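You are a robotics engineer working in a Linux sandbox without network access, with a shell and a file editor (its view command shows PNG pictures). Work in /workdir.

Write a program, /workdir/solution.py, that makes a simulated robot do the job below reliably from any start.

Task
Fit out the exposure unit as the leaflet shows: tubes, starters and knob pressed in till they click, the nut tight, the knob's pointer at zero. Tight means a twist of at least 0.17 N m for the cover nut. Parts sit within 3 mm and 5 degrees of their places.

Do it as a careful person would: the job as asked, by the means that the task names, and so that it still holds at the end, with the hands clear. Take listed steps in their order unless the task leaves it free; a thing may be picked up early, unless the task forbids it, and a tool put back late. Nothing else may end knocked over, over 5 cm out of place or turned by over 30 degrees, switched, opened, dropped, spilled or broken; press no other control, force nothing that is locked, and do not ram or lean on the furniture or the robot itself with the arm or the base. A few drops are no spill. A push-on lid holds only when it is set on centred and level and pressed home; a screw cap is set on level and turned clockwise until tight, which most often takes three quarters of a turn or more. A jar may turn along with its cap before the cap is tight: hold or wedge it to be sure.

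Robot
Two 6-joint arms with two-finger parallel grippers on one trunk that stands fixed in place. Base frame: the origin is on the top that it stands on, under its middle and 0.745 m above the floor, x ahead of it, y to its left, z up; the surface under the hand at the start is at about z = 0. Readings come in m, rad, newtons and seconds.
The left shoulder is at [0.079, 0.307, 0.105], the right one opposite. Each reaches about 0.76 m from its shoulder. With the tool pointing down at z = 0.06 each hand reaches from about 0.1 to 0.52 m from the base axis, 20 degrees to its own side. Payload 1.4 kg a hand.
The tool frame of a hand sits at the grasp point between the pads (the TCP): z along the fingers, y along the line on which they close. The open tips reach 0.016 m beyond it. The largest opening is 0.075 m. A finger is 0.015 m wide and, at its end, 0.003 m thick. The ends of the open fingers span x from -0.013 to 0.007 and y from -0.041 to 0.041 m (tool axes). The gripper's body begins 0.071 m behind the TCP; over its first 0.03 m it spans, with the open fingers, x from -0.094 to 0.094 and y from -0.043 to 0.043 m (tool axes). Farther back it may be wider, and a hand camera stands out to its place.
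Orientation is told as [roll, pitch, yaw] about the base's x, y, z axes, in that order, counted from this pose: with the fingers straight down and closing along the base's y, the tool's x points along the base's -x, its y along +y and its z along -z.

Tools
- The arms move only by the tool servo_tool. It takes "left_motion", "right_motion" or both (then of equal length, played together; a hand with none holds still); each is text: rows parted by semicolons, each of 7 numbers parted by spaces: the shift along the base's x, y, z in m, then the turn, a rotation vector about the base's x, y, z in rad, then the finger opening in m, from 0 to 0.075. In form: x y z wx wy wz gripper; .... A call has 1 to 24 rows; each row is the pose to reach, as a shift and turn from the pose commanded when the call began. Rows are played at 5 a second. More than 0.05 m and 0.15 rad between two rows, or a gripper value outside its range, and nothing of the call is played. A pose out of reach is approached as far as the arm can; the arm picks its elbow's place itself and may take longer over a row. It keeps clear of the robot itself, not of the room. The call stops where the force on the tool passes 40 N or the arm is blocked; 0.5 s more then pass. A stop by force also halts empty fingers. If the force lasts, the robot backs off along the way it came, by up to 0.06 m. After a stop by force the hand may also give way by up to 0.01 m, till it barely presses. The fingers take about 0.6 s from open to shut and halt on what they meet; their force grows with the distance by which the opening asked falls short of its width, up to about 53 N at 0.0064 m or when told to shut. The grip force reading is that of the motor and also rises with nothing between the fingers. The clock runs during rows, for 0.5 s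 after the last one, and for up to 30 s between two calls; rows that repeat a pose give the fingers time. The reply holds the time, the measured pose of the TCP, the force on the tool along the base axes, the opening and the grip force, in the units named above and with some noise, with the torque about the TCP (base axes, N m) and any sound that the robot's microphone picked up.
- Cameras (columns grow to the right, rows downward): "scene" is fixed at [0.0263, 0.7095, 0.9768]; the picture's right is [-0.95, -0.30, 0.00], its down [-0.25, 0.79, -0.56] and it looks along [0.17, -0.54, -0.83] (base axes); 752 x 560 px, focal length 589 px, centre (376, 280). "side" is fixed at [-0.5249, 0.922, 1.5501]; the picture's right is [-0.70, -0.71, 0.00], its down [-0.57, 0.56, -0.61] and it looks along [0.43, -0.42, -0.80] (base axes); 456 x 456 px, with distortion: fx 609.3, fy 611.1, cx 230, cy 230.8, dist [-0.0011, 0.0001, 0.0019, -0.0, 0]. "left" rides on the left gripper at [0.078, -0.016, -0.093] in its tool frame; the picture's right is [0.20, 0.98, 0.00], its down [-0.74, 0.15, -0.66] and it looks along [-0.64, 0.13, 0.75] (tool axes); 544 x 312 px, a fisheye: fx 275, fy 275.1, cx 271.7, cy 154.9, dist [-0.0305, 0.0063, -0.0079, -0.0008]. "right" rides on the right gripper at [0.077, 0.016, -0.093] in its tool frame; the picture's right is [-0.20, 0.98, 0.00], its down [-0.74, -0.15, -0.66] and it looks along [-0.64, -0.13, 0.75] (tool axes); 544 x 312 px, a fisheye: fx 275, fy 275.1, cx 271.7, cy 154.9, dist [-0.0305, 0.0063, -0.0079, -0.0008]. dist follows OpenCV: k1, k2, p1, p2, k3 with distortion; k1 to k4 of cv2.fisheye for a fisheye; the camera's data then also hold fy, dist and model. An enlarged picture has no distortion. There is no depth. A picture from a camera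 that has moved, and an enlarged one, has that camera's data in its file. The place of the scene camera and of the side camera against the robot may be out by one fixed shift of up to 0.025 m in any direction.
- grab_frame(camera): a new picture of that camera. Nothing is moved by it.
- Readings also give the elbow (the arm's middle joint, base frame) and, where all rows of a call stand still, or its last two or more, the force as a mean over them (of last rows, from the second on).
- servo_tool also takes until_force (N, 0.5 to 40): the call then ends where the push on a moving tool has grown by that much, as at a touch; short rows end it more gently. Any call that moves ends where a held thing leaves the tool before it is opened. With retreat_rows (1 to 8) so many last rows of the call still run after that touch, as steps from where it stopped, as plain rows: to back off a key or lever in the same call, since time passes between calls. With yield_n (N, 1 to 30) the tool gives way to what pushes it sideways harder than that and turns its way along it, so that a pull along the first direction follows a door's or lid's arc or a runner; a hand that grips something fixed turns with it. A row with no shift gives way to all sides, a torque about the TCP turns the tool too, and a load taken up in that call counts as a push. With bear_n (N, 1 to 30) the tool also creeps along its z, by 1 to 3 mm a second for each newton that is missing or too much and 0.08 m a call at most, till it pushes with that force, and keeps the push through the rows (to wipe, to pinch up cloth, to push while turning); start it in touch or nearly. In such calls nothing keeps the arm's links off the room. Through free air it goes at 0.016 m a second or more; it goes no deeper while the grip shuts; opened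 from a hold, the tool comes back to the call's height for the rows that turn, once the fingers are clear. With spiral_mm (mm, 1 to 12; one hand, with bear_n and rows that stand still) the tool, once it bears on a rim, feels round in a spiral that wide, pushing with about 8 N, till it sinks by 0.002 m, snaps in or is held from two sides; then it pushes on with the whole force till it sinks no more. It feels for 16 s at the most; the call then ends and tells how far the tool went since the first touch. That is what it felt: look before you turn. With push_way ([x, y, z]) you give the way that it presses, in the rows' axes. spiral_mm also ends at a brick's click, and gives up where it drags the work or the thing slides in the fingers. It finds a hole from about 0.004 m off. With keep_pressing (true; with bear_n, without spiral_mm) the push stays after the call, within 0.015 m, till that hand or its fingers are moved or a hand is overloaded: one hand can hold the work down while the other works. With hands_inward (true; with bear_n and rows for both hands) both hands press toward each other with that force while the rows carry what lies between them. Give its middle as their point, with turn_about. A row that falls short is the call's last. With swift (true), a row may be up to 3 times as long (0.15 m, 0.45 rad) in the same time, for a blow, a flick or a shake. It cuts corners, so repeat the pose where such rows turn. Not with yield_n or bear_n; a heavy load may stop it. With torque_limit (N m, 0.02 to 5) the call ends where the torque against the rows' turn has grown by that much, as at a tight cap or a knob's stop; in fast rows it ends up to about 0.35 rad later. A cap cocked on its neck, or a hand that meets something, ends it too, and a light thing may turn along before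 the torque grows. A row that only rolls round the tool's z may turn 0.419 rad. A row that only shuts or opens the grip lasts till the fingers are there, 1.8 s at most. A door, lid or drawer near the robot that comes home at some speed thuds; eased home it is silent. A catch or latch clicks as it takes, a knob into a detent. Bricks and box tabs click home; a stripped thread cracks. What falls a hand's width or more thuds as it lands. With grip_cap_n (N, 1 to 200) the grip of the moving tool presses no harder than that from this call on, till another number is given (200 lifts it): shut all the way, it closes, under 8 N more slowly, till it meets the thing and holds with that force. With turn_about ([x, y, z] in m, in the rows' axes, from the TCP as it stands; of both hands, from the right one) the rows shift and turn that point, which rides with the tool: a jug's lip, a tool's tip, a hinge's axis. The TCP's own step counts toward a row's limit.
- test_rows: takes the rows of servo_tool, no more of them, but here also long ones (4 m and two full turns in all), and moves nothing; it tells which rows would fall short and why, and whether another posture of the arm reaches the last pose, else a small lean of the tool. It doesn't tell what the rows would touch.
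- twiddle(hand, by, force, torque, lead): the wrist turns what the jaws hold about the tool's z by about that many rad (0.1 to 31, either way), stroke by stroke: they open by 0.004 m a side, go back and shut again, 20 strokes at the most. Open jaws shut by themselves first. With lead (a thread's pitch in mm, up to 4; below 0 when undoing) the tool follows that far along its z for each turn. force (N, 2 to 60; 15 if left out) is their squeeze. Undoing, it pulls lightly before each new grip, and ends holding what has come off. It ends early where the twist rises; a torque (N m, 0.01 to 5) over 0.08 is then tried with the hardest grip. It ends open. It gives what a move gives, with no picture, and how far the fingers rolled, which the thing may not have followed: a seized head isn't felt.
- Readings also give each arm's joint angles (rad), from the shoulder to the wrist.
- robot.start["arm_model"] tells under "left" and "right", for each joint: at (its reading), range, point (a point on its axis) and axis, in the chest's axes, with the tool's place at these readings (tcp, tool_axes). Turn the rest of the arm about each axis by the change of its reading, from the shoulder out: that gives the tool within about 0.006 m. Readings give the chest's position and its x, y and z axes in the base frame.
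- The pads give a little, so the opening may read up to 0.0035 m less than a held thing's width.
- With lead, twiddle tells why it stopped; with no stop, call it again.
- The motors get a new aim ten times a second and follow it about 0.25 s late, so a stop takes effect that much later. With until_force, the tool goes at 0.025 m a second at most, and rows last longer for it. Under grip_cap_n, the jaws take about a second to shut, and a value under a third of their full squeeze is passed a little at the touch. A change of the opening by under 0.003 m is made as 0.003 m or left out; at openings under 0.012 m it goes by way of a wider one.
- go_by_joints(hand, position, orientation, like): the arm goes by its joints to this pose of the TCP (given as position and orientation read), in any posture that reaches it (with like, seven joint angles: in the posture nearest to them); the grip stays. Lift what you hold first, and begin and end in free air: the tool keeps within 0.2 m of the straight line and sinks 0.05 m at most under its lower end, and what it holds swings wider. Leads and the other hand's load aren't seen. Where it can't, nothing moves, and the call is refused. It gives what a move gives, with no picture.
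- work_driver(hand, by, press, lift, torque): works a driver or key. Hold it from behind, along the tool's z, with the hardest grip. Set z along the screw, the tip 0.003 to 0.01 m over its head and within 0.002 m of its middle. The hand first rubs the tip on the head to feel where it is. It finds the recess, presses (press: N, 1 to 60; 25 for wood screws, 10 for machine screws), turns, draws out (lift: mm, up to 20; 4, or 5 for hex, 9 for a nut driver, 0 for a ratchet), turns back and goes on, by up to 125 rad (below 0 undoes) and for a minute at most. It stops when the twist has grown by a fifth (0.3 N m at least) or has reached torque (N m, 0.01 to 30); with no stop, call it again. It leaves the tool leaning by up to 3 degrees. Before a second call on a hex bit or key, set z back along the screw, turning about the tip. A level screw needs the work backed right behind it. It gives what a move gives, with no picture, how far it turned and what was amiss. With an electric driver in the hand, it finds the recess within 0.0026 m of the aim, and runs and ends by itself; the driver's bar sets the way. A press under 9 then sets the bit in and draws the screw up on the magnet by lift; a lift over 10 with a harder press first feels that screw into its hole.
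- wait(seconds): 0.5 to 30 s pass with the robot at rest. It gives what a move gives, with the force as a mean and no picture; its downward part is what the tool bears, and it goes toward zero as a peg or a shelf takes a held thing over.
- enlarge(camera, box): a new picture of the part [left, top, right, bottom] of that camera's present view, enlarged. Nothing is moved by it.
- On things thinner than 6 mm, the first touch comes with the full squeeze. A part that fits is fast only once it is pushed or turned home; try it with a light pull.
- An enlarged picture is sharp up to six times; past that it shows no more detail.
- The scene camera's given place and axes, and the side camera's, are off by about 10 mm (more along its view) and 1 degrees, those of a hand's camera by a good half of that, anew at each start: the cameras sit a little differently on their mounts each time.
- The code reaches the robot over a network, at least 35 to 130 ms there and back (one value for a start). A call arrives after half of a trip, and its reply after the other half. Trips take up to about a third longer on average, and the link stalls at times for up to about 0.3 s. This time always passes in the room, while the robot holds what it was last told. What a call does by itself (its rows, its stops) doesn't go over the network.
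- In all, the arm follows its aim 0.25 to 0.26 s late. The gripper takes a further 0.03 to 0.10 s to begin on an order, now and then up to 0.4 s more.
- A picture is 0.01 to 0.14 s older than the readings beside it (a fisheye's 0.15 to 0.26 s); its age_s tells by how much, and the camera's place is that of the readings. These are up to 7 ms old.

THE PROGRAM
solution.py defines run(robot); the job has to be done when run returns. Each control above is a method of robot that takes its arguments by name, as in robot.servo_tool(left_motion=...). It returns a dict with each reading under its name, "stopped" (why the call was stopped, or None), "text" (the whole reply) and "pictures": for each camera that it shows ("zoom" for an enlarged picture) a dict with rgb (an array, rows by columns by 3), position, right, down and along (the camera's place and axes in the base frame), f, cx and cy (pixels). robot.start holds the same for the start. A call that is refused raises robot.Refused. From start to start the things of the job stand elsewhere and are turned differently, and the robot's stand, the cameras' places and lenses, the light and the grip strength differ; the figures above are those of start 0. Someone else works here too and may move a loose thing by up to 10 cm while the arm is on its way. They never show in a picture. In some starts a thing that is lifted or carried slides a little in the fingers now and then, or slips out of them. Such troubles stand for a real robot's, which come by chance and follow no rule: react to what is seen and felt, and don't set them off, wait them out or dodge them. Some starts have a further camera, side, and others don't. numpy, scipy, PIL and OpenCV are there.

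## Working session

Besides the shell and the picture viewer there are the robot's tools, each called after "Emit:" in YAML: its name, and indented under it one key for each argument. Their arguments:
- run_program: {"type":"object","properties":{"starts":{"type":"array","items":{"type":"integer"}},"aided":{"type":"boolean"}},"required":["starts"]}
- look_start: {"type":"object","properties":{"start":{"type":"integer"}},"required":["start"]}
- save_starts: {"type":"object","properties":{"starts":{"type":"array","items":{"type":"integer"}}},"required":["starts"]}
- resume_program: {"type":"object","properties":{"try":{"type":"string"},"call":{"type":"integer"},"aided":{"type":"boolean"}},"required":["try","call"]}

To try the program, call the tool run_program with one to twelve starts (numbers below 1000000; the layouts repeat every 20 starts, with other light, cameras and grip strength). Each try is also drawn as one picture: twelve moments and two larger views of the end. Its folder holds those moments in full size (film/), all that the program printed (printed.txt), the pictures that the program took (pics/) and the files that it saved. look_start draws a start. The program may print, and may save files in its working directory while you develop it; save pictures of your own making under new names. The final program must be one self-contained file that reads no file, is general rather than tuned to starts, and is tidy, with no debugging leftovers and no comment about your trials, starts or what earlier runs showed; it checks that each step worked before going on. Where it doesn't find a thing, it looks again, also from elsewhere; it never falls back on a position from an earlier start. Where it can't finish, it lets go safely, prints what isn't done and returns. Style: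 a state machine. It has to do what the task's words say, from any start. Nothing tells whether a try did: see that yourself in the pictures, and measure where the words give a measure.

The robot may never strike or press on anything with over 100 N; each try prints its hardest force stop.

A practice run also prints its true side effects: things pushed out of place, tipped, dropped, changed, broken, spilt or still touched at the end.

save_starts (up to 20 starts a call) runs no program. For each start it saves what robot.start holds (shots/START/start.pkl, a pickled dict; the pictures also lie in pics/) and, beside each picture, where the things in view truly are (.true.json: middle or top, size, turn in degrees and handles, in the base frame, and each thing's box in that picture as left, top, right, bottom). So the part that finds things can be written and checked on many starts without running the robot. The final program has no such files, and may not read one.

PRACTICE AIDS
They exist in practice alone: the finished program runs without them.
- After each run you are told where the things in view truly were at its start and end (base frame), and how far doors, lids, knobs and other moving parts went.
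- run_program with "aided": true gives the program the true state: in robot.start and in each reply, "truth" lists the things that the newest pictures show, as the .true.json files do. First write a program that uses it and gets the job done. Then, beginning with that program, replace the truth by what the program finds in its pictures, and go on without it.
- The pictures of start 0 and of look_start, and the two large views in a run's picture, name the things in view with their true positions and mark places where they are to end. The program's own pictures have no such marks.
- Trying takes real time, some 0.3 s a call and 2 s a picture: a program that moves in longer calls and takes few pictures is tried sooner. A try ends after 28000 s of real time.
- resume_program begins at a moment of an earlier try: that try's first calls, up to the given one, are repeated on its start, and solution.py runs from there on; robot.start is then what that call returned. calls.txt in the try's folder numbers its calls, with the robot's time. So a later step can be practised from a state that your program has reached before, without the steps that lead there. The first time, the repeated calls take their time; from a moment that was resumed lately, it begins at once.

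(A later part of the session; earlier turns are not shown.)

```bash
cd /workdir; cat src/e_arm.py src/f_plan.py
```

```text
# ---------------------------------------------------------------- the arms

WIDE = 0.075


class Trouble(Exception):
    """A step did not go as it should."""


class Arm:
    """An arm with its hand camera. It learns from pictures where the tool truly is, and works round the friction.

    A link's true angle is its reading, plus an offset, a sag under weight, a give under the motor's push and a
    local rest. A Kalman filter estimates these along with the arm's foot and the camera's mount."""

    FRICTION = np.array([(0.0072, 0.004, 0.004, 0.013, 0.0125, 0.013), (0, 0.00227, 0.0024, 0.0039, 0.02, 0)])
    PLAY = np.array([0.011, 0.04, 0.026, 0.022, 0.022, 0.02])
    RIPPLE = np.array([0.0012, 0.0025, 0.0025, 0.002, 0.0018, 0.002])
    STIFFNESS = np.array([80, 80, 80, 10, 10, 10])
    LOCAL = np.array([0.001, 0.001, 0.001, 0.0025, 0.002, 0.004])

    def __init__(self, robot, name, heard):
        self.robot, self.name, self.side, self.heard = robot, name, 1 if name == "left" else -1, heard
        self.linkage = Linkage(robot.start["arm_model"][name], np.array(robot.start["chest position"]), self.side)
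        self.base, self.mount = pose(), self.linkage.mirror * MOUNT @ np.diag([self.side, self.side, 1, 1])
        self.terms = np.array([np.zeros(6), (0, 0.001, 0.001, 0.013, 0.018, 0), (0.45, 0, 0, 0.12, 0.25, 0.05), np.zeros(6)])
        doubt = [np.full(6, 0.035), (0, 0.001, 0.002, 0.01, 0.01, 0), (0.12, 0.03, 0.03, 0.1, 0.1, 0.1), self.LOCAL,
                 (0.02, 0.02, 0.006, 0.012, 0.012, 0.03), (0.0045, 0.0045, 0.0045, 0.01, 0.01, 0.01)]
        self.cov = np.diag(np.concatenate(doubt) ** 2)
        self.lens = View(robot.start["pictures"][name])
        self.read(robot.start)
        self.aim, self.opening, self.squeeze = self.q.copy(), WIDE, 200
        self.held = self.grip = self.taken = None
        self.load, self.brace = np.zeros(6), np.zeros(6)
        self.parked = self.linkage.inverse(pose((0.24, 0.3 * self.side, 0.17), rot(-0.3 * EY) @ DOWN))
        self.parked[0] = -0.8 if name == "left" else 0
        self.gains = self.white_balance()

    # where the tool is

    def read(self, reply):
        R = Rotation.from_euler("xyz", reply[self.name + "_orientation"]).as_matrix() @ DOWN
        self.q = self.linkage.inverse(pose(reply[self.name + "_position"], R))
        self.width = reply[self.name + "_grip_width"]
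        self.force, self.twist = np.array(reply[self.name + "_wrist_force"]), reply[self.name + "_wrist_torque"][2]

    def torques(self, q, own=1.0):
        return self.linkage.weight_torques(q, *self.load.reshape(2, 3), own)

    def band(self, q):
        """How far each motor trails its aim for friction, which grows with the load."""
        return self.FRICTION[0] + self.FRICTION[1] * np.abs(self.torques(q))

    def factors(self, q, lag):
        return np.ones(6), self.torques(q), -np.clip(lag, -self.PLAY, self.PLAY), np.ones(6)

    def bias(self, q, lag=0.0):
        return sum(term * factor for term, factor in zip(self.terms, self.factors(q, lag)))

    @property
    def links(self):
        return self.q + self.bias(self.q, self.aim - self.q)

    def tool_at(self, links):
        return self.base @ self.linkage.forward(links)

    def links_for(self, T):
        return self.linkage.inverse(inv(self.base) @ T)

    def room(self, links):
        return self.linkage.room(links - self.bias(links))

    @property
    def tool(self):
        return self.tool_at(self.links)

    def jacobian(self, point):
        places, axes = self.linkage.joints(self.links)
        axes = axes @ self.base[:3, :3].T
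        return np.c_[np.cross(axes, point - apply(self.base, places)), axes].T

    # looking

    def white_balance(self):
        """The colour gains that make the fingers look grey."""
        self.lens.T = self.tool @ self.mount
        uv = self.lens.lattice(3).reshape(-1, 2)
        depth = cast([(hand_shape(self.width), self.tool)], self.lens.T[:3, 3], self.lens.rays(uv))[0]
        colours = self.lens.rgb[self.lens.pixels(uv[np.isfinite(depth)])]
        grey = colours[colours.sum(1) <= np.percentile(colours.sum(1), 70)].mean(0) + 1
        return grey.mean() / grey

    def photo(self, points=None):
        """A picture from the hand's camera: the whole view, or enlarged about some points."""
        self.lens.T = self.tool @ self.mount
        if points is None:
            reply = self.robot.grab_frame(camera=self.name)
        else:
            uv = np.clip(self.lens.project(points), 0, self.lens.size)
            size = int(np.clip(np.ptp(uv, axis=0).max() + 30, 130, self.lens.size[1]))
            corner = np.clip((uv.min(0) + uv.max(0) - size) / 2, 0, self.lens.size - size).astype(int)
            box = [int(value) for value in (*corner, *(corner + size))]
            reply = self.robot.enlarge(camera=self.name, box=box)
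        self.listen(reply)
        view = View(reply["pictures"][self.name if points is None else "zoom"], self.gains)
        view.T, view.cover = self.lens.T, [(hand_shape(self.width, slack=0.001), self.tool)]
        return view

    def influence(self, point, carried):
        """How the filter's errors move the place at which something seems to be."""
        J, R = self.jacobian(point), np.kron(np.eye(2), self.tool[:3, :3])
        arm = [J * factor for factor in self.factors(self.q, self.aim - self.q)] + [lever(point - self.base[:3, 3])]
        return -np.c_[np.hstack(arm) * (not carried), lever(point - (self.tool @ self.mount)[:3, 3]) @ R]

    def doubt(self, T, cov, carried=False):
        """The covariance of the pose at which a thing will show, if its own is cov."""
        G = self.influence(T[:3, 3], carried)
        return cov + G @ self.cov @ G.T + 1e-12 * np.eye(6)

    def learn(self, view, T, cov, fit, carried=False):
        """Shares what a fit found out between the filter and the thing expected at T; gives the thing's pose."""
        S, tool = self.doubt(T, cov, carried), self.tool
        gain = self.cov @ self.influence(T[:3, 3], carried).T @ inv(S)
        step, own = gain @ gap(fit.T, T), cov @ inv(S) @ gap(fit.T, T)
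        self.cov = self.cov - gain @ (S - fit.cov) @ gain.T
        self.terms = self.terms + step[:24].reshape(4, 6)
        self.base, self.mount = moved(self.base, step[24:27], step[27:30]), moved(self.mount, step[30:33], step[33:])
        T, seen = moved(T, own[:3], own[3:]), inv(view.T) @ fit.T
        if carried:
            T = self.tool @ self.mount @ seen
        else:
            self.base = T @ inv(self.tool @ self.mount @ seen) @ self.base
        view.T = self.tool @ self.mount
        view.cover = [(shape, self.tool @ inv(tool) @ at) for shape, at in view.cover]
        return T

    def allow_for_drift(self, shift=0.001):
        """Widens the doubt about the unit's place, as it may slide when it is touched."""
        about = lever(self.base[:3, 3])
        self.cov[24:30, 24:30] += about @ spread((shift, shift, 0), (0, 0, 400 * shift)) @ about.T

    # moving

    def listen(self, reply):
        self.heard += re.findall(r"snap|click|pop|thud|crack", reply["text"].partition("heard:")[2].partition("\n")[0])

    def call(self, control, **arguments):
        before, reply = self.q, getattr(self.robot, control)(**arguments)
        self.read(reply)
        self.listen(reply)
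        keep = np.ones(36)
        keep[18:24] = np.exp(-np.abs(self.q - before).sum() / 0.6)
        self.terms[3] *= keep[18]
        self.cov *= np.outer(keep, keep)
        self.cov[18:24, 18:24] += np.diag((1 - keep[18] ** 2) * self.LOCAL ** 2)
        return reply

    def bracing(self, aims):
        return -self.torques(aims, own=0.037) / self.STIFFNESS

    def play(self, aims, rest=2, **options):
        """Commands these joint angles row by row, braced against the load; raises Trouble if the robot stops."""
        fade = np.r_[np.linspace(1, 0, len(aims) + 1)[1:], np.zeros(rest)]
        aims = np.array([*aims, *[aims[-1]] * rest])
        braces = self.bracing(aims) + fade[:, None] * (self.brace - self.bracing(self.aim))
        for part in np.split(np.arange(len(aims)), range(24, len(aims), 24)):
            start = self.linkage.forward(self.aim + self.brace)
            rows = [(*gap(T, start), self.opening) for T in self.linkage.forward(aims[part] + braces[part])]
            text = "; ".join(" ".join(f"{value:.5f}" for value in row) for row in rows)
            reply = self.call("servo_tool", **{self.name + "_motion": text}, **options)
            self.aim, self.brace = aims[part[-1]].copy(), braces[part[-1]]
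            if reply["stopped"]:
                self.aim, self.brace = self.q.copy(), np.zeros(6)
                raise Trouble(f"the {self.name} arm was stopped: {reply['stopped']}")
        return reply

    def bear(self, push=0.0):
        """Sets the load that the next rows brace against: the held part's weight, less a downward push (N) on it."""
        weight, point = (self.held.kind.weight, self.grip[:3, 3]) if self.held else (0.0, TIP * EZ)
        self.load = np.r_[(push - weight) * EZ, point * (1, self.side, 1)]

    def push(self, force):
        """Bears straight down with this force (N), on something that keeps the tool where it is."""
        before, flex = self.load[2], self.bias(self.q)
        self.bear(force)
        rows = 2 + int(abs(self.load[2] - before) / 3.5)
        return self.play(np.linspace(self.aim, self.aim + flex - self.bias(self.q), rows)[1:])

    def relax(self):
        """Takes all strain out of the joints."""
        self.play(self.paced([self.aim, self.q], 0.1))

    def paced(self, path, speed):
        """The joint path cut into rows that move the tool at about this speed (m/s)."""
        path = np.array(path)
        fine = np.concatenate([np.linspace(a, b, 12)[1:] for a, b in zip(path, path[1:])])
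        T = self.linkage.forward(np.vstack([path[:1], fine]))
        turns = Rotation.from_matrix(T[1:, :3, :3] @ np.swapaxes(T[:-1, :3, :3], 1, 2)).magnitude()
        effort = np.r_[0, np.cumsum(np.maximum(norm(np.diff(T[:, :3, 3], axis=0), axis=1), turns / 3)) + 1e-9]
        count = int(np.ceil(effort[-1] / (speed / 5)))
        steps = np.r_[0.5, np.ones(count - 1), 0.5, 0.25] if count > 1 else np.ones(1)
        marks = steps.cumsum() / steps.sum() * effort[-1]
        return np.stack([np.interp(marks, effort, column) for column in np.vstack([path[:1], fine]).T], 1)

    def follow(self, rows, free=True, start=None):
        """Takes the links from where they are, or were last sent, through these angles, leading each joint by its friction."""
        at, aim, aims = self.links if start is None else start, self.aim.copy(), []
        way, run = np.where(np.abs(self.aim - self.q) > 0.6 * self.band(self.q), np.sign(self.aim - self.q), 0), np.zeros(6)
        for links in rows:
            go = np.abs(links - at) > 0.0012
            turn = go & (np.sign(links - at) != way)
            way = np.where(go, np.sign(links - at), way)
            lag = way * self.band(links)
            led = links - self.bias(links, lag) + lag
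            run = np.where(turn, 0, run) + go * np.abs(links - at)
            onward = aim + (links - at) - (self.bias(links) - self.bias(at))
            aim = np.where(turn | (go & (run > 0.05)), led, np.where(go, onward, aim))
            at = np.where(go, links, at)
            aims.append(aim)
        reply = self.play(self.paced([self.aim, *aims], 0.2) if self.jumps(aims) else aims, rest=3)
        self.aim += 0.3 * free * (run > 0.025) * np.clip(self.q + lag - self.aim, -0.008, 0.008)
        return reply

    def go(self, links, speed=0.17):
        return self.follow(self.paced([self.links, links], speed))

    def jumps(self, aims):
        T = self.linkage.forward(np.array([self.aim, *aims]))
        steps = np.array([gap(b, a) for a, b in zip(T, T[1:])])
        return max(norm(steps[:, :3], axis=1).max() / 0.047, norm(steps[:, 3:], axis=1).max() / 0.14) > 1

    def line(self, T):
        """The joint path on which the tool goes straight to T."""
        now = self.tool
        step = gap(T, now)
        path = self.links_for(np.array([moved(now, k * step[:3], k * step[3:]) for k in np.linspace(0, 1, 5)[1:]]))
        if self.room(path).min() < min(0, self.room(self.links) - 0.01):
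            raise Trouble(f"the {self.name} arm cannot reach there")
        return path

    def slide(self, T, speed=0.06):
        """Takes the tool straight to T; raises Trouble if something keeps it from sinking or from rising."""
        way = np.sign(T[2, 3] - self.tool[2, 3])
        self.follow(self.paced([self.links, *self.line(T)], speed))
        if way * (T[2, 3] - self.tool[2, 3]) > 0.009:
            raise Trouble(f"something holds the {self.name} hand back")

    def grope(self, poses):
        """Goes slowly through poses that may lie a little inside what the held part touches."""
        path = [self.links, *self.links_for(np.array(poses))]
        if self.room(np.array(path[1:])).min() < -0.02:
            raise Trouble(f"the {self.name} arm cannot reach there")
        return self.follow(np.vstack([np.vstack([self.paced([a, b], 0.018), b]) for a, b in zip(path, path[1:])]), free=False)

    def home_in(self, T, point, tolerance):
        """Nudges single joints until the tool is at T, within tolerances taken at the point."""
        choices, pressed = np.array(list(itertools.product((False, True), repeat=6))), 0.0
        for _ in range(4):
            error = lever(point - T[:3, 3]) @ gap(T, self.tool) / tolerance
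            pressed -= error[2] * tolerance[2]
            if max(norm(error[:2]), abs(error[2]), norm(error[3:5]), abs(error[5])) < 1:
                return
            if pressed > 0.014:
                raise Trouble(f"something is under the {self.name} hand")
            J, lag, band = self.jacobian(point) / tolerance[:, None], self.aim - self.q, self.band(self.q)
            steps = np.linalg.pinv(J * choices[:, None], 1e-6) @ error
            turning = steps * lag < 0.6 * band * np.abs(steps)
            scatter = choices * self.RIPPLE * np.where(turning, 1.0, 0.6)
            cost = ((steps @ J.T - error) ** 2).sum(1) + scatter ** 2 @ (J ** 2).sum(0)
            best = 1 + cost[1:].argmin()
            way = np.sign(steps[best])
            led = steps[best] + (0.85 * way * band - lag) * (1 + self.terms[2]) * turning[best]
            self.play(self.paced([self.aim, self.aim + led * choices[best]], 0.1))

    def set_fingers(self, opening, squeeze=200):
        cap = {} if squeeze == self.squeeze else {"grip_cap_n": squeeze}
        self.opening, self.squeeze = opening, squeeze
        return self.play([self.aim], rest=2, **cap)
# ---------------------------------------------------------------- planning

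SPARE = 0.012
CHANCE = np.random.default_rng(2)


class Terrain:
    """Height maps of all that stands on the table, grown sideways by several margins."""

    CELL, CORNER, SIZE = 0.002, np.array([-0.7, -0.9]), (600, 950)
    MARGINS = (0.002, 0.004, 0.008, 0.014, 0.024, 0.05)

    def __init__(self, pieces):
        top, self.maps, reached = np.full(self.SIZE, TABLE, np.float32), {}, 0
        for P in sorted(pieces, key=lambda P: P[:, 2].max()):
            corners = np.rint((P[:, :2] - self.CORNER) / self.CELL).astype(np.int32)
            cv2.fillConvexPoly(top, cv2.convexHull(corners[:, ::-1].copy()), float(P[:, 2].max()))
        for margin in (0, *self.MARGINS):
            ticks = np.arange(-round((margin - reached) / self.CELL), round((margin - reached) / self.CELL) + 1)
            top = cv2.dilate(top, (np.hypot(*np.meshgrid(ticks, ticks)) <= ticks[-1] + 0.45).astype(np.uint8))
            self.maps[margin], reached = top.ravel(), margin

    def cells(self, P):
        i, j = np.moveaxis(np.rint((P[..., :2] - self.CORNER) / self.CELL).astype(int), -1, 0)
        return np.clip(i, 0, self.SIZE[0] - 1) * self.SIZE[1] + np.clip(j, 0, self.SIZE[1] - 1)

    def headroom(self, P, margins):
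        """For each margin, the least height of the points over the map grown by it."""
        cells = self.cells(P)
        return np.array([(P[..., 2] - self.maps[margin][cells]).min(-1) for margin in margins])

    def clearance(self, P):
        """About how near the points come to anything, up to the widest margin."""
        return np.minimum(self.headroom(P, self.MARGINS).T, self.MARGINS).max(-1)


def arm_points(arm, links):
    """Points along the middle of the forearm and the wrist."""
    places = apply(arm.base, arm.linkage.joints(links)[0])
    return np.concatenate([np.linspace(places[..., k, :], places[..., k + 1, :], 5, axis=-2) for k in (2, 3)], -2)


def rate(arm, terrain, tools, opening, lift):
    """What it costs to work at each of the tool poses: infinite where it is out of reach or blocked."""
    if len(tools) > 20000:
        return np.concatenate([rate(arm, terrain, half, opening, lift) for half in np.array_split(tools, 2)])
    links = arm.links_for(tools)
    room = np.minimum(arm.room(links), arm.room(arm.links_for(raised(tools, lift))))
    cost = np.where(room > 0.05, 3 * np.exp(-np.abs(room) / 0.12) + 1.2 * (1 + tools[:, 2, 2]), np.inf)
    usable, (fingers, body) = np.flatnonzero(np.isfinite(cost)), hand_points(opening)
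    for k in np.array_split(usable, 1 + len(usable) // 1500):
        cost[k] += np.interp(terrain.clearance(apply_all(tools[k], body)), (0.004, 0.008, 0.014, 0.024), (4, 1.5, 0.5, 0), left=np.inf)
        cost[k] += np.where(terrain.clearance(arm_points(arm, links[k])) < 0.05, np.inf, 0)
        k = k[np.isfinite(cost[k])]
        blocked = terrain.headroom(apply_all(tools[k], fingers), (0, 0.002, 0.004, 0.008)) < 0.001
        cost[k] += np.where(blocked[0], np.inf, (4, 1, 0.3) @ blocked[1:])
    return cost


def rate_grips(arm, terrain, kind, sites, lift):
    """The cost of each grip (columns) at each of the part's poses (rows)."""
    cost = np.zeros((len(sites), len(kind.grips)))
    for width in np.unique(kind.widths):
        chosen = kind.widths == width
        cost[:, chosen] = rate(arm, terrain, combine(sites, kind.grips[chosen]), width + SPARE, lift).reshape(len(sites), -1)
    return cost


def rest_sites(terrain, kind, count):
    """Poses in which the part can be put down on free ground, and what it costs to let go of it in each."""
    attitudes = [(LYING if kind is TUBE else np.eye(3), 0.0)]
    if kind in (STARTER, NUT):
        attitudes += [(LYING, 0.0), *[(rot(EY * lean * DEG), (lean / 12) ** 2) for lean in (7, 14, 20)]]
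    samples = CHANCE.uniform((-0.3, -0.5, 0), (0.25, 0.45, 2 * np.pi), (5 * count, 3))
    chosen = CHANCE.integers(len(attitudes), size=len(samples))
    lying = np.array([kind.resting(R, 0, 0, 0) for R, _ in attitudes])[chosen]
    sites = np.array([pose((x, y, 0), yaw=yaw) for x, y, yaw in samples]) @ lying
    around = terrain.maps[0][terrain.cells(sites[:, None, :2, 3] + 0.025 * spins(8)[:, :2, 0])]
    level = terrain.maps[0.004][terrain.cells(apply_all(sites, kind.cloud))].max(1)
    sites[:, 2, 3] += level
    uneven = around.min(1) < level
    crowded = terrain.headroom(apply_all(sites, kind.cloud), (0.008, 0.014, 0.024)) < -0.001
    free = (level <= 0) & ~crowded[0] & (~uneven | (kind.weight > 1))
    costs = np.array([cost for _, cost in attitudes])[chosen] + 0.5 * crowded.sum(0) + uneven
    return sites[free][:count], costs[free][:count]


class Move:
    """One pick and one place: which arm takes the part with which grip, and where it puts it."""

    REGRASP = 5.0

    def __init__(self, arms, terrains, kind, T, seats, whim=0.0):
        """Plans the first move of the cheapest way from the pose T to one of the seats; whim varies the grip."""
        starts, goals = T @ kind.turns, raised(combine(np.array(seats), kind.turns), kind.drop)
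        leaning = np.arccos(np.clip(-(goals[0] @ kind.grips)[:, 2, 2], -1, 1)) > kind.lean
        off_centre = 12 * norm(kind.grips[:, :3, 3] * (1, 1, kind is TUBE), axis=1) * (kind.radius > 0.05)

        def costs(sites, lift):
            return np.stack([rate_grips(arm, terrain, kind, sites, lift) for arm, terrain in zip(arms, terrains)], 1)

        taking = costs(starts, 0.05) + off_centre + whim * CHANCE.random((len(arms), len(kind.grips)))
        sites, putting = goals, costs(goals, kind.lift) + np.where(leaning, np.inf, 0)
        if (taking.min(0) + putting.min(0)).min() > self.REGRASP + 1:
            rests, release = rest_sites(terrains[0], kind, 150000 // len(kind.grips))
            release += 2 * norm(rests[:, :3, 3] - T[:3, 3], axis=1)
            there = costs(rests, 0.05)
            for _ in range(2):
                onward = (there + putting.min(0)).min((1, 2)) + release + self.REGRASP
                putting = np.vstack([putting[:len(goals)], there + onward[:, None, None]])
            sites = np.vstack([goals, rests])
        total = taking.min(0) + putting.min(0)
        a, g = np.unravel_index(total.argmin(), total.shape)
        self.cost, self.arm, self.width, site = total[a, g], arms[a], kind.widths[g], putting[:, a, g].argmin()
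        self.start, self.grip, self.end = starts[taking[:, a, g].argmin()], kind.grips[g], sites[site]
        self.seat = seats[site // len(kind.turns)] if site < len(goals) else None


def lifted(arm, links, height):
    """The joint angles with the tool that much higher, leaning outward as far as the arm needs."""
    T, across = raised(arm.tool_at(links), height), arm.linkage.joints(links)[1][1] @ arm.base[:3, :3].T
    options = arm.links_for(np.array([moved(T, turn=-lean * DEG * across) for lean in (0, 8, 16, 24, 32, 40)]))
    return next(iter(options[arm.room(options) > 0.05]), links)


def route(arm, terrain, goal):
    """The joint angles by way of which the arm gets to the goal, low and with the hand and its load clear of all."""
    if not arm.room(goal) > -0.02:
        raise Trouble(f"the {arm.name} arm cannot reach there")
    here, (fingers, body) = arm.links, hand_points(arm.width)
    cloud = np.vstack([fingers[::3], body, *([apply(arm.grip, arm.held.kind.cloud)] if arm.held else [])])

    def leg(a, b, upright=False):
        """The cost of going from a to b; straight up from a, or out of a tight spot, it only has to get no nearer to things."""
        links = np.linspace(a, b, 2 + int(np.abs(b - a).sum() / 0.05))
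        P = apply_all(arm.tool_at(links), cloud)
        clear = np.minimum(terrain.clearance(P), terrain.clearance(arm_points(arm, links)) - 0.026)
        worst = clear.min() + upright * max(0.024 - clear[0], 0)
        way_out = a is here and clear.min() > clear[0] - 0.001 and clear[-1] > 0.004
        length = norm(np.diff(P, axis=0), axis=2).mean(1).sum()
        risk = np.interp(worst, (0.0039, 0.008, 0.014, 0.024), (4, 0.8, 0.2, 0), left=9 if way_out else np.inf)
        return (length + 0.05) * (1 + 3 * P[..., 2].mean() * bool(arm.held)) + risk

    def rises(links):
        steps = [lifted(arm, links, height) for height in (0.015, 0.03, 0.05, 0.08, 0.12)]
        return [(0.0, [links]), *[(leg(links, up, True), [links, up]) for up in steps if up is not links]]

    starts, ends = rises(here), rises(goal)
    ways = [(c + leg(a[-1], b[-1]) + d, a + b[::-1]) for (c, a), (d, b) in itertools.product(starts, ends)]
    direct = norm(gap(arm.tool_at(goal), arm.tool)[:3]) + 0.1 * np.abs(goal - here).sum()
    for count in (60, 200) if min(cost for cost, _ in ways) > 2 * direct + 0.3 else ():
        between = arm.tool_at(here + CHANCE.uniform(0.1, 0.9, (6 * count, 1)) * (goal - here))
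        nudges = CHANCE.normal((0, 0, 0.04, 0, 0, 0), (0.06, 0.06, 0.03, 0.1, 0.1, 0.25), (6 * count, 6))
        vias = arm.links_for(np.array([moved(T, nudge[:3], nudge[3:]) for T, nudge in zip(between, nudges)]))
        vias = vias[arm.room(vias) > 0.03]
        for via in vias[terrain.clearance(apply_all(arm.tool_at(vias), cloud)) > 0.013][:count]:
            (c, a), (d, b) = (min(((cost + leg(way[-1], via), way) for cost, way in side), key=lambda entry: entry[0])
                              for side in (starts, ends))
            ways.append((c + d, a + [via] + b[::-1]))
        if min(cost for cost, _ in ways) < 3:
            break
    cost, way = min(ways, key=lambda entry: entry[0])
    if not np.isfinite(cost):
        raise Trouble(f"the {arm.name} arm has no free way")
    return way[1:]
```

```bash
cd /workdir; cat src/f_search.py src/h_job.py
```

```text
# ---------------------------------------------------------------- finding things

AREA = np.array([(-0.36, -0.66), (0.37, 0.62)])


def turned(attitudes, count):
    return combine(spins(count), np.array([pose(R=R) for R in attitudes]))


def lies(kind):
    """The attitudes, all the way round, in which a part may lie."""
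    if kind.mark is None:
        return turned([LYING if kind is TUBE else np.eye(3)], 60)[:60 // min(len(kind.turns), 2)]
    standing = spins(24 // len(kind.turns))
    return np.vstack([standing, [pose(R=DOWN)], turned([LYING], 24)])


def on_table(P):
    return np.all((P[..., :2] > AREA[0]) & (P[..., :2] < AREA[1]), axis=-1)


def spots(view, paint, least, most):
    """The middles of the patches of a paint whose area (square metres) lies within the bounds, largest first."""
    mask = (view.painted()[paint] & view.open).astype(np.uint8)
    _, _, stats, middles = cv2.connectedComponentsWithStats(mask)
    areas = stats[1:, cv2.CC_STAT_AREA] * view.pixel_size(view.on_level(middles[1:], 0)) ** 2
    return [middles[1 + k] for k in np.argsort(-areas) if least < areas[k] < most]


def best_fit(view, shape, starts, others, least):
    """Of the fits from these starting poses, the one that matches best; None if its support, its likeness or the share
    of it that is in sight is under the least."""
    rated = []
    for T in starts:
        fit = Fit([view], shape, T, spread(0.008, (6, 6, 8)), others, widths=(8, 5, 3, 2, 1.5, 1))
        alike, fit.shown = likeness(view, shape, fit.T, others)
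        if np.all(np.array([fit.support, alike, fit.shown]) > least):
            rated.append((fit.support + alike + 0.1 * fit.T[2, 2], fit))
    return max(rated, key=lambda entry: entry[0])[1] if rated else None


def find_unit(view, shape):
    """The unit, anywhere in the view, with its front toward the robot."""
    view.blank_out([])
    top = view.levelled(0.003)
    for uv in spots(view, BLUE, 0.008, 0.3)[:2]:
        middle = view.on_level(uv, 0.04)[:2]
        starts = [pose((*middle, z), yaw=yaw * DEG) for yaw in range(-48, 49, 6) for z in (-0.02, 0, 0.02)]
        found = search(top, shape, starts, grid(0.11, 0.008), 2, keep=6, spacing=7)
        fit = best_fit(view, shape, [T for _, T in found], [], (0.5, 0.5, 0.4))
        if fit and on_table(fit.T[:3, 3]) and fit.T[2, 2] > np.cos(7 * DEG):
            return fit
    return None


def find_large(view, kind, level, others):
    """A large part, anywhere in the view; it may be only partly in sight."""
    top, found = view.levelled(0.003), []
    tile = np.array([(x, y, 0) for x in np.arange(-0.1, 0.1, 0.007) for y in np.arange(-0.1, 0.1, 0.007)])
    for middle in view.T[:3, 3] * (1, 1, 0) + grid(0.25, 0.2):
        uv = top.project(middle + tile)
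        shifts = tile[on_table(middle + tile) & top.inside(uv) & top.open[top.pixels(uv)]]
        if len(shifts):
            starts = [kind.resting(T[:3, :3], *middle[:2], level) for T in lies(kind)]
            found += search(top, kind.shape, starts, shifts, 1.5, keep=2, spacing=5)
    starts = [T for _, T in sorted(found, key=lambda entry: -entry[0])[:4]]
    return best_fit(view, kind.shape, starts, others, (0.56, 0.85, 0.5))


def find_small(view, kind, place, level, others):
    """A small part, in an enlarged view of its place."""
    starts = np.array([kind.resting(T[:3, :3], *place[:2], level) for T in lies(kind)])
    upright, shifts = starts[:, 2, 2] > 0.5, grid(0.016, 0.0015)
    found = [T for chosen in (upright, ~upright) for _, T in search(view, kind.shape, starts[chosen], shifts, 4, others, 3, 5)]
    return best_fit(view, kind.shape, found, others, (0.5, 0.62, 0.7))


def in_sight(view, P, others):
    """The pixels of these points, and which of them the view shows."""
    eye, uv = view.T[:3, 3], view.project(P)
    depth = cast([*others, *view.cover], eye, unit(P - eye))[0]
    return view.pixels(uv), view.inside(uv) & (depth > norm(P - eye, axis=1) - 0.004)


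def to_its_caps(view, T, others):
    """A tube's pose, slid along its axis to where the picture shows its coloured length."""
    z, shifts = np.repeat(np.arange(-0.14, 0.14, 0.001), 3), np.arange(-30, 31) * 0.001
    facing = unit(apply(inv(T), view.T[:3, 3]) * (1, 1, 0))
    P = apply(T, z[:, None] * EZ + np.tile([0.0075 * rot(a * EZ) @ facing for a in (-0.5, 0, 0.5)], (len(z) // 3, 1)))
    pixels, shown = in_sight(view, P, others)
    violet, past = view.painted()[VIOLET][pixels], np.abs(z - shifts[:, None]) - 0.098
    weight = shown * np.minimum(norm(view.project(P + 0.001 * T[:3, 2]) - view.project(P), axis=1), 1.5) ** 2
    wrong = ((past < 0) & ~violet | (past > 0) & (past < 0.007) & violet) @ weight + 500 * np.abs(shifts)
    return T @ pose(shifts[wrong.argmin()] * EZ) if wrong.min() < wrong[30] - 12 else T


def to_its_ends(view, T, others):
    """The reflector's pose, slid along its rib to where its ends match best."""
    fits = [Fit([view], REFLECTOR.shape, T @ pose(0.006 * k * EY), spread(0.002, 0.5), others, widths=(3, 1.5, 1)) for k in range(-3, 4)]
    best = max(fits, key=lambda fit: fit.support)
    return T @ pose((inv(T) @ best.T)[1, 3] * EY) if best.support > fits[3].support + 0.025 else T


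def to_its_dial(view, T, others):
    """The cover's pose, turned end for end if the dial's figures show at the other end."""
    dial, contrasts = np.mgrid[-0.085:-0.02:0.0015, -0.032:0.032:0.0015, -0.005:0:1].reshape(3, -1).T, []
    for option in T @ spins(2):
        pixels, shown = in_sight(view, apply(option, dial[np.abs(dial[:, 1]) > 0.012]), others)
        light = view.channels[pixels][shown, 0]
        contrasts.append(np.percentile(light, 97) - np.percentile(light, 65) if shown.mean() > 0.5 else 25)
    return T @ spins(2)[int(contrasts[1] > contrasts[0] + 10)]


def put_right(view, kind, T, others):
    """The pose T, corrected in what the long edges of a part leave in doubt."""
    remedy = {TUBE: to_its_caps, REFLECTOR: to_its_ends, COVER: to_its_dial}.get(kind)
    return remedy(view, T, others) if remedy else T


def settled(kind, T, eye, terrain, board):
    """The pose T, moved along the line of sight until the part rests on what is under it, and its covariance."""
    if any(kind.lies_in(T, seat) for seat in kind.seats):
        return T, spread(0.003, 3)
    up, rough = T[2, :3], T
    flat = EZ * np.sign(up[2]) if abs(up[2]) > 0.7 else unit(up * (1, 1, 0))
    for _ in range(2):
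        levels = terrain.maps[0][terrain.cells(apply(T, kind.cloud))]
        if kind is TUBE and TUBE_REST.contains(apply(inv(board) @ T, [(0, 0, -0.05), (0, 0, 0.05)]), 0.015).all():
            levels = np.full(len(levels), CRADLE)
        share = np.mean(levels == levels.max())
        level = share > 0.6 and flat @ up > np.cos((20 if share > 0.95 and kind.mark else 5) * DEG)
        R = turn_onto(rough[:3, :3] @ flat, EZ) @ rough[:3, :3] if level else rough[:3, :3]
        z = kind.resting(R, 0, 0, levels.max())[2, 3] if level else (levels - kind.cloud @ R[2]).max()
        T = pose(eye + (T[:3, 3] - eye) * (z - eye[2]) / (T[2, 3] - eye[2]), R)
    if abs(z - rough[2, 3]) > 0.013:
        return rough, spread(0.005, 5)
    return T, spread((0.004, 0.004, 0.001), (1.5, 1.5, 4)) if level else spread(0.004, 5)
# ---------------------------------------------------------------- the job

SWEEP = [(-0.13, -0.27), (-0.11, -0.47), (0.12, -0.41), (0.05, -0.23), (-0.11, 0.33), (0.13, 0.38), (-0.18, 0.0)]
WIDER = [(x, y) for y in np.arange(-0.55, 0.56, 0.22) for x in (-0.25, -0.04, 0.15)]


class Job(Hands):
    """The state machine. Each state is a method that gives the next one."""

    def __init__(self, robot):
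        super().__init__(robot)
        self.part = self.move = self.arm = self.lost = None
        self.setbacks, self.rounds, self.ready = [], 0, False

    def run(self, state):
        while state:
            try:
                state = state()
            except (Trouble, self.robot.Refused) as trouble:
                print(f"Setback: {trouble}.")
                self.setbacks.append(self.next_kind())
                state = self.recover if self.setbacks.count(self.next_kind()) < 14 else None
        undone = [f"{kind.name} ({len(self.free_seats(kind))})" for kind in KINDS if self.free_seats(kind)]
        print("Not fitted: " + ", ".join(undone) if undone else "The exposure unit is fitted out.")

    def next_kind(self):
        return next((kind for kind in KINDS if self.free_seats(kind)), None)

    def free_seats(self, kind):
        return [seat for seat in kind.seats if not any(part.seat is seat for part in self.parts)]

    def set_up(self):
        """Finds the unit, and from it how the arms and their cameras truly stand."""
        for arm in self.arms:
            arm.go(arm.parked)
            self.see_fingers(arm)
        for y in (0.15, -0.1, 0.4):
            for arm in self.arms:
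                arm.base = pose((-0.35, -y, TABLE))
            arm = self.look_at((0, 0, 0.03), 0.27)
            fit = arm and find_unit(arm.photo(), UNIT)
            if fit:
                for each in self.arms:
                    each.base = inv(pose(fit.T[:3, 3] * (1, 1, 0), yaw=yaw_of(fit.T))) @ each.base
                self.calibrate(arm)
                self.calibrate(self.other(arm))
                self.ready = True
                return self.survey
        raise Trouble("the unit was not found")

    def survey(self):
        """Looks for the missing parts: where one was lost or where parts are laid out, then at what caught the eye,
        then all over the table."""
        lost, visited = self.lost, []
        wanted = [self.next_kind()] if self.rounds else KINDS
        agenda = [(0, None, place) for place in ([lost.T[:2, 3]] if lost else SWEEP)] + [(2, None, place) for place in WIDER]
        while agenda and any(kind in wanted for kind in self.missing()):
            fellows = [lost] if lost else [part for part in self.parts if part.kind in self.missing()]
            anchor = np.mean([part.T[:2, 3] for part in fellows or self.parts[:1]] or [(0, 0)], axis=0)
            agenda.sort(key=lambda entry: entry[0] + (entry[0] == 2) * norm(entry[2] - anchor))
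            _, kind, place = agenda.pop(0)
            again = sum(norm(np.subtract(place, earlier)) < 0.04 for earlier in visited)
            if kind and (again > 1 or kind not in self.missing() or self.known(kind, place)):
                continue
            visited.append(place)
            arm = self.look_at((*place, 0.01), 0.25 if kind and kind.mark else 0.3, roll=CHANCE.uniform(-1.5, 1.5) if again or self.setbacks else None)
            if arm:
                levels = (0, 0.025, 0.05) if lost and norm(place) < 0.25 else (0,)
                agenda += [(1, *lead) for lead in self.scan(arm, levels, sure=0.6 if kind and again else 0.78)]
        return self.choose

    def choose(self):
        """Takes up the next step of the leaflet, with the part of its kind that is easiest to fit."""
        kind, plans, self.part = self.next_kind(), [], None
        self.rounds += 1
        if kind is None or self.rounds > 70:
            return self.finish
        loose = [part for part in self.parts if part.kind is kind and part.seat is None]
        inside = [part for part in loose if np.all(np.abs(part.T[:2, 3]) < UNIT.hi[:2])]
        for part in sorted(inside or loose, key=lambda part: -part.T[2, 2]):
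            seats = [seat for seat in self.free_seats(kind) if kind.lies_in(part.T, seat)] or self.free_seats(kind)
            terrains = [self.terrain(arm, part) for arm in self.arms]
            move = Move(self.arms, terrains, kind, kind.tidy(part.T), seats, min(self.setbacks.count(kind), 2))
            plans.append((move.cost, move, part))
            if move.cost < 4:
                break
        if not plans:
            raise Trouble(f"no {kind.name} was found")
        cost, self.move, self.part = min(plans, key=lambda plan: plan[0])
        self.arm = self.move.arm
        if kind is NUT and NUT.lies_in(self.part.T, NUT.seats[0]):
            return self.tighten
        if not np.isfinite(cost):
            raise Trouble(f"no way was found to grip the {kind.name}")
        return self.fetch

    def fetch(self):
        part, move = self.part, self.move
        self.grasp(part, move, trusting=bool(self.lost) and norm(part.T[:3, 3] - self.lost.T[:3, 3]) < 0.008)
        if move.seat is not None and part.kind.clicks and part.kind.lies_in(part.T, move.seat):
            return self.press
        self.heard.clear()
        self.arm.bear()
        self.arm.slide(raised(self.arm.tool, 0.04))
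        self.check_hold(self.arm, move)
        return self.shift if move.seat is None else self.seat

    def shift(self):
        """Puts the part where it can be gripped better."""
        self.put_down(self.arm, self.move.end)
        return self.choose

    def seat(self):
        kind = self.part.kind
        for attempt in range(2 if kind is TUBE else 4):
            height = self.insert(self.move, 3 * attempt)
            if height < kind.home:
                return self.press if kind.clicks else self.release
            self.arm.relax()
            self.arm.slide(raised(self.arm.tool, kind.lift - height), 0.04)
        raise Trouble(f"the {kind.name} does not go in")

    def press(self):
        self.press_home(self.arm)
        if not self.clicked():
            raise Trouble(f"the {self.part.kind.name} did not click")
        return self.release

    def release(self):
        kind = self.part.kind
        self.let_go(self.arm)
        if kind.clicks and not self.clicked():
            return self.choose
        return {NUT: self.tighten, KNOB: self.dial}.get(kind, self.check)

    def tighten(self):
        """Screws the nut down stroke by stroke until it is tight."""
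        self.arm, tools = self.turning_arc(self.part, NUT.seats[0])
        self.come_round(self.arm, self.part, tools[0])
        for _ in range(10 * 72 // (len(tools) - 1)):
            if self.run_down(self.arm, tools) and self.pull_tight(self.arm, tools):
                self.let_go(self.arm)
                return self.check
        raise Trouble("the nut does not get tight")

    def dial(self):
        """Turns the knob until its pointer is at zero."""
        arm, knob, seat = self.arm, self.part, KNOB.seats[0]
        for _ in range(8):
            angle = self.see_pointer(arm, knob)
            if abs(angle) < 2 * DEG:
                return self.check
            arm, tools = self.turning_arc(knob, seat)
            self.arm, tool, turn = arm, tools[len(tools) // 2], np.clip(-1.1 * angle, -0.04 * len(tools), 0.04 * len(tools))
            self.come_round(arm, knob, tool)
            self.pinch(arm, KNOB, KNOB.widths[0], LIGHT)
            about = pose(seat[:3, 3])
            turns = [about @ pose(yaw=a) @ inv(about) @ arm.tool for a in np.linspace(0, turn, 2 + int(abs(turn) / 0.08))[1:]]
            arm.follow(arm.links_for(np.array(turns)), free=False)
            self.let_go(arm)
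            knob.T = knob.T @ pose(yaw=turn)
        raise Trouble("the knob's pointer does not come to zero")

    def check(self):
        """Makes sure by eye that the part sits in its seat, if need be from other sides."""
        part, kind = self.part, self.part.kind
        seat = NUT.seats[0] if kind is NUT else self.move.seat
        for attempt in range(3):
            if attempt:
                self.look_at(seat[:3, 3], 0.2 + kind.radius / 2, [self.arm], roll=1.5 - attempt)
            part.T, part.cov = kind.nearest(seat, part.T), spread(0.003, 3)
            if self.see_unit(self.arm, self.arm.photo()) and self.see_part(self.arm, part):
                off = gap(part.T, kind.nearest(seat, part.T))
                if norm(off[:2]) < 0.003 and abs(off[2]) < 0.004 and norm(off[3:6 - (kind is KNOB)]) < 4 * DEG:
                    part.T, part.seat, self.lost = kind.nearest(seat, part.T), seat, None
                    return self.choose
        raise Trouble(f"the {kind.name} does not sit in its place")

    def recover(self):
        """Frees the hands, and looks anew for the part that gave trouble."""
        arm = self.arm
        if arm and arm.held and arm.width > 0.002 and not self.clicked():
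            self.put_away(arm, self.move.start)
        elif arm and arm.opening < WIDE:
            self.let_go(arm)
        if self.setbacks.count(self.next_kind()) > 9:
            return self.finish
        if self.part in self.parts and self.part.seat is None:
            self.parts.remove(self.part)
            self.lost = self.part
        return self.take_bearings if self.ready else self.set_up

    def take_bearings(self):
        """Makes sure where the unit stands; if it has been moved, the world frame goes with it."""
        arm = self.look_at((0, 0, 0.03), 0.27, roll=CHANCE.uniform(-1, 1))
        if arm and not self.see_unit(arm, arm.photo()):
            fit = find_unit(arm.photo(), SHELL)
            if not fit:
                raise Trouble("the unit was not found")
            back = inv(pose(fit.T[:3, 3] * (1, 1, 0), yaw=yaw_of(fit.T)))
            self.board = back @ self.board
            for part in self.parts:
                part.T = back @ part.T if part.seat is None else part.T
            for each in self.arms:
                each.base = back @ each.base
                each.allow_for_drift(0.003)
            self.see_unit(arm, arm.photo())
        return self.survey

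    def finish(self):
        for arm in self.arms:
            self.travel(arm, arm.parked)


def run(robot):
    job = Job(robot)
    job.run(job.set_up)
```

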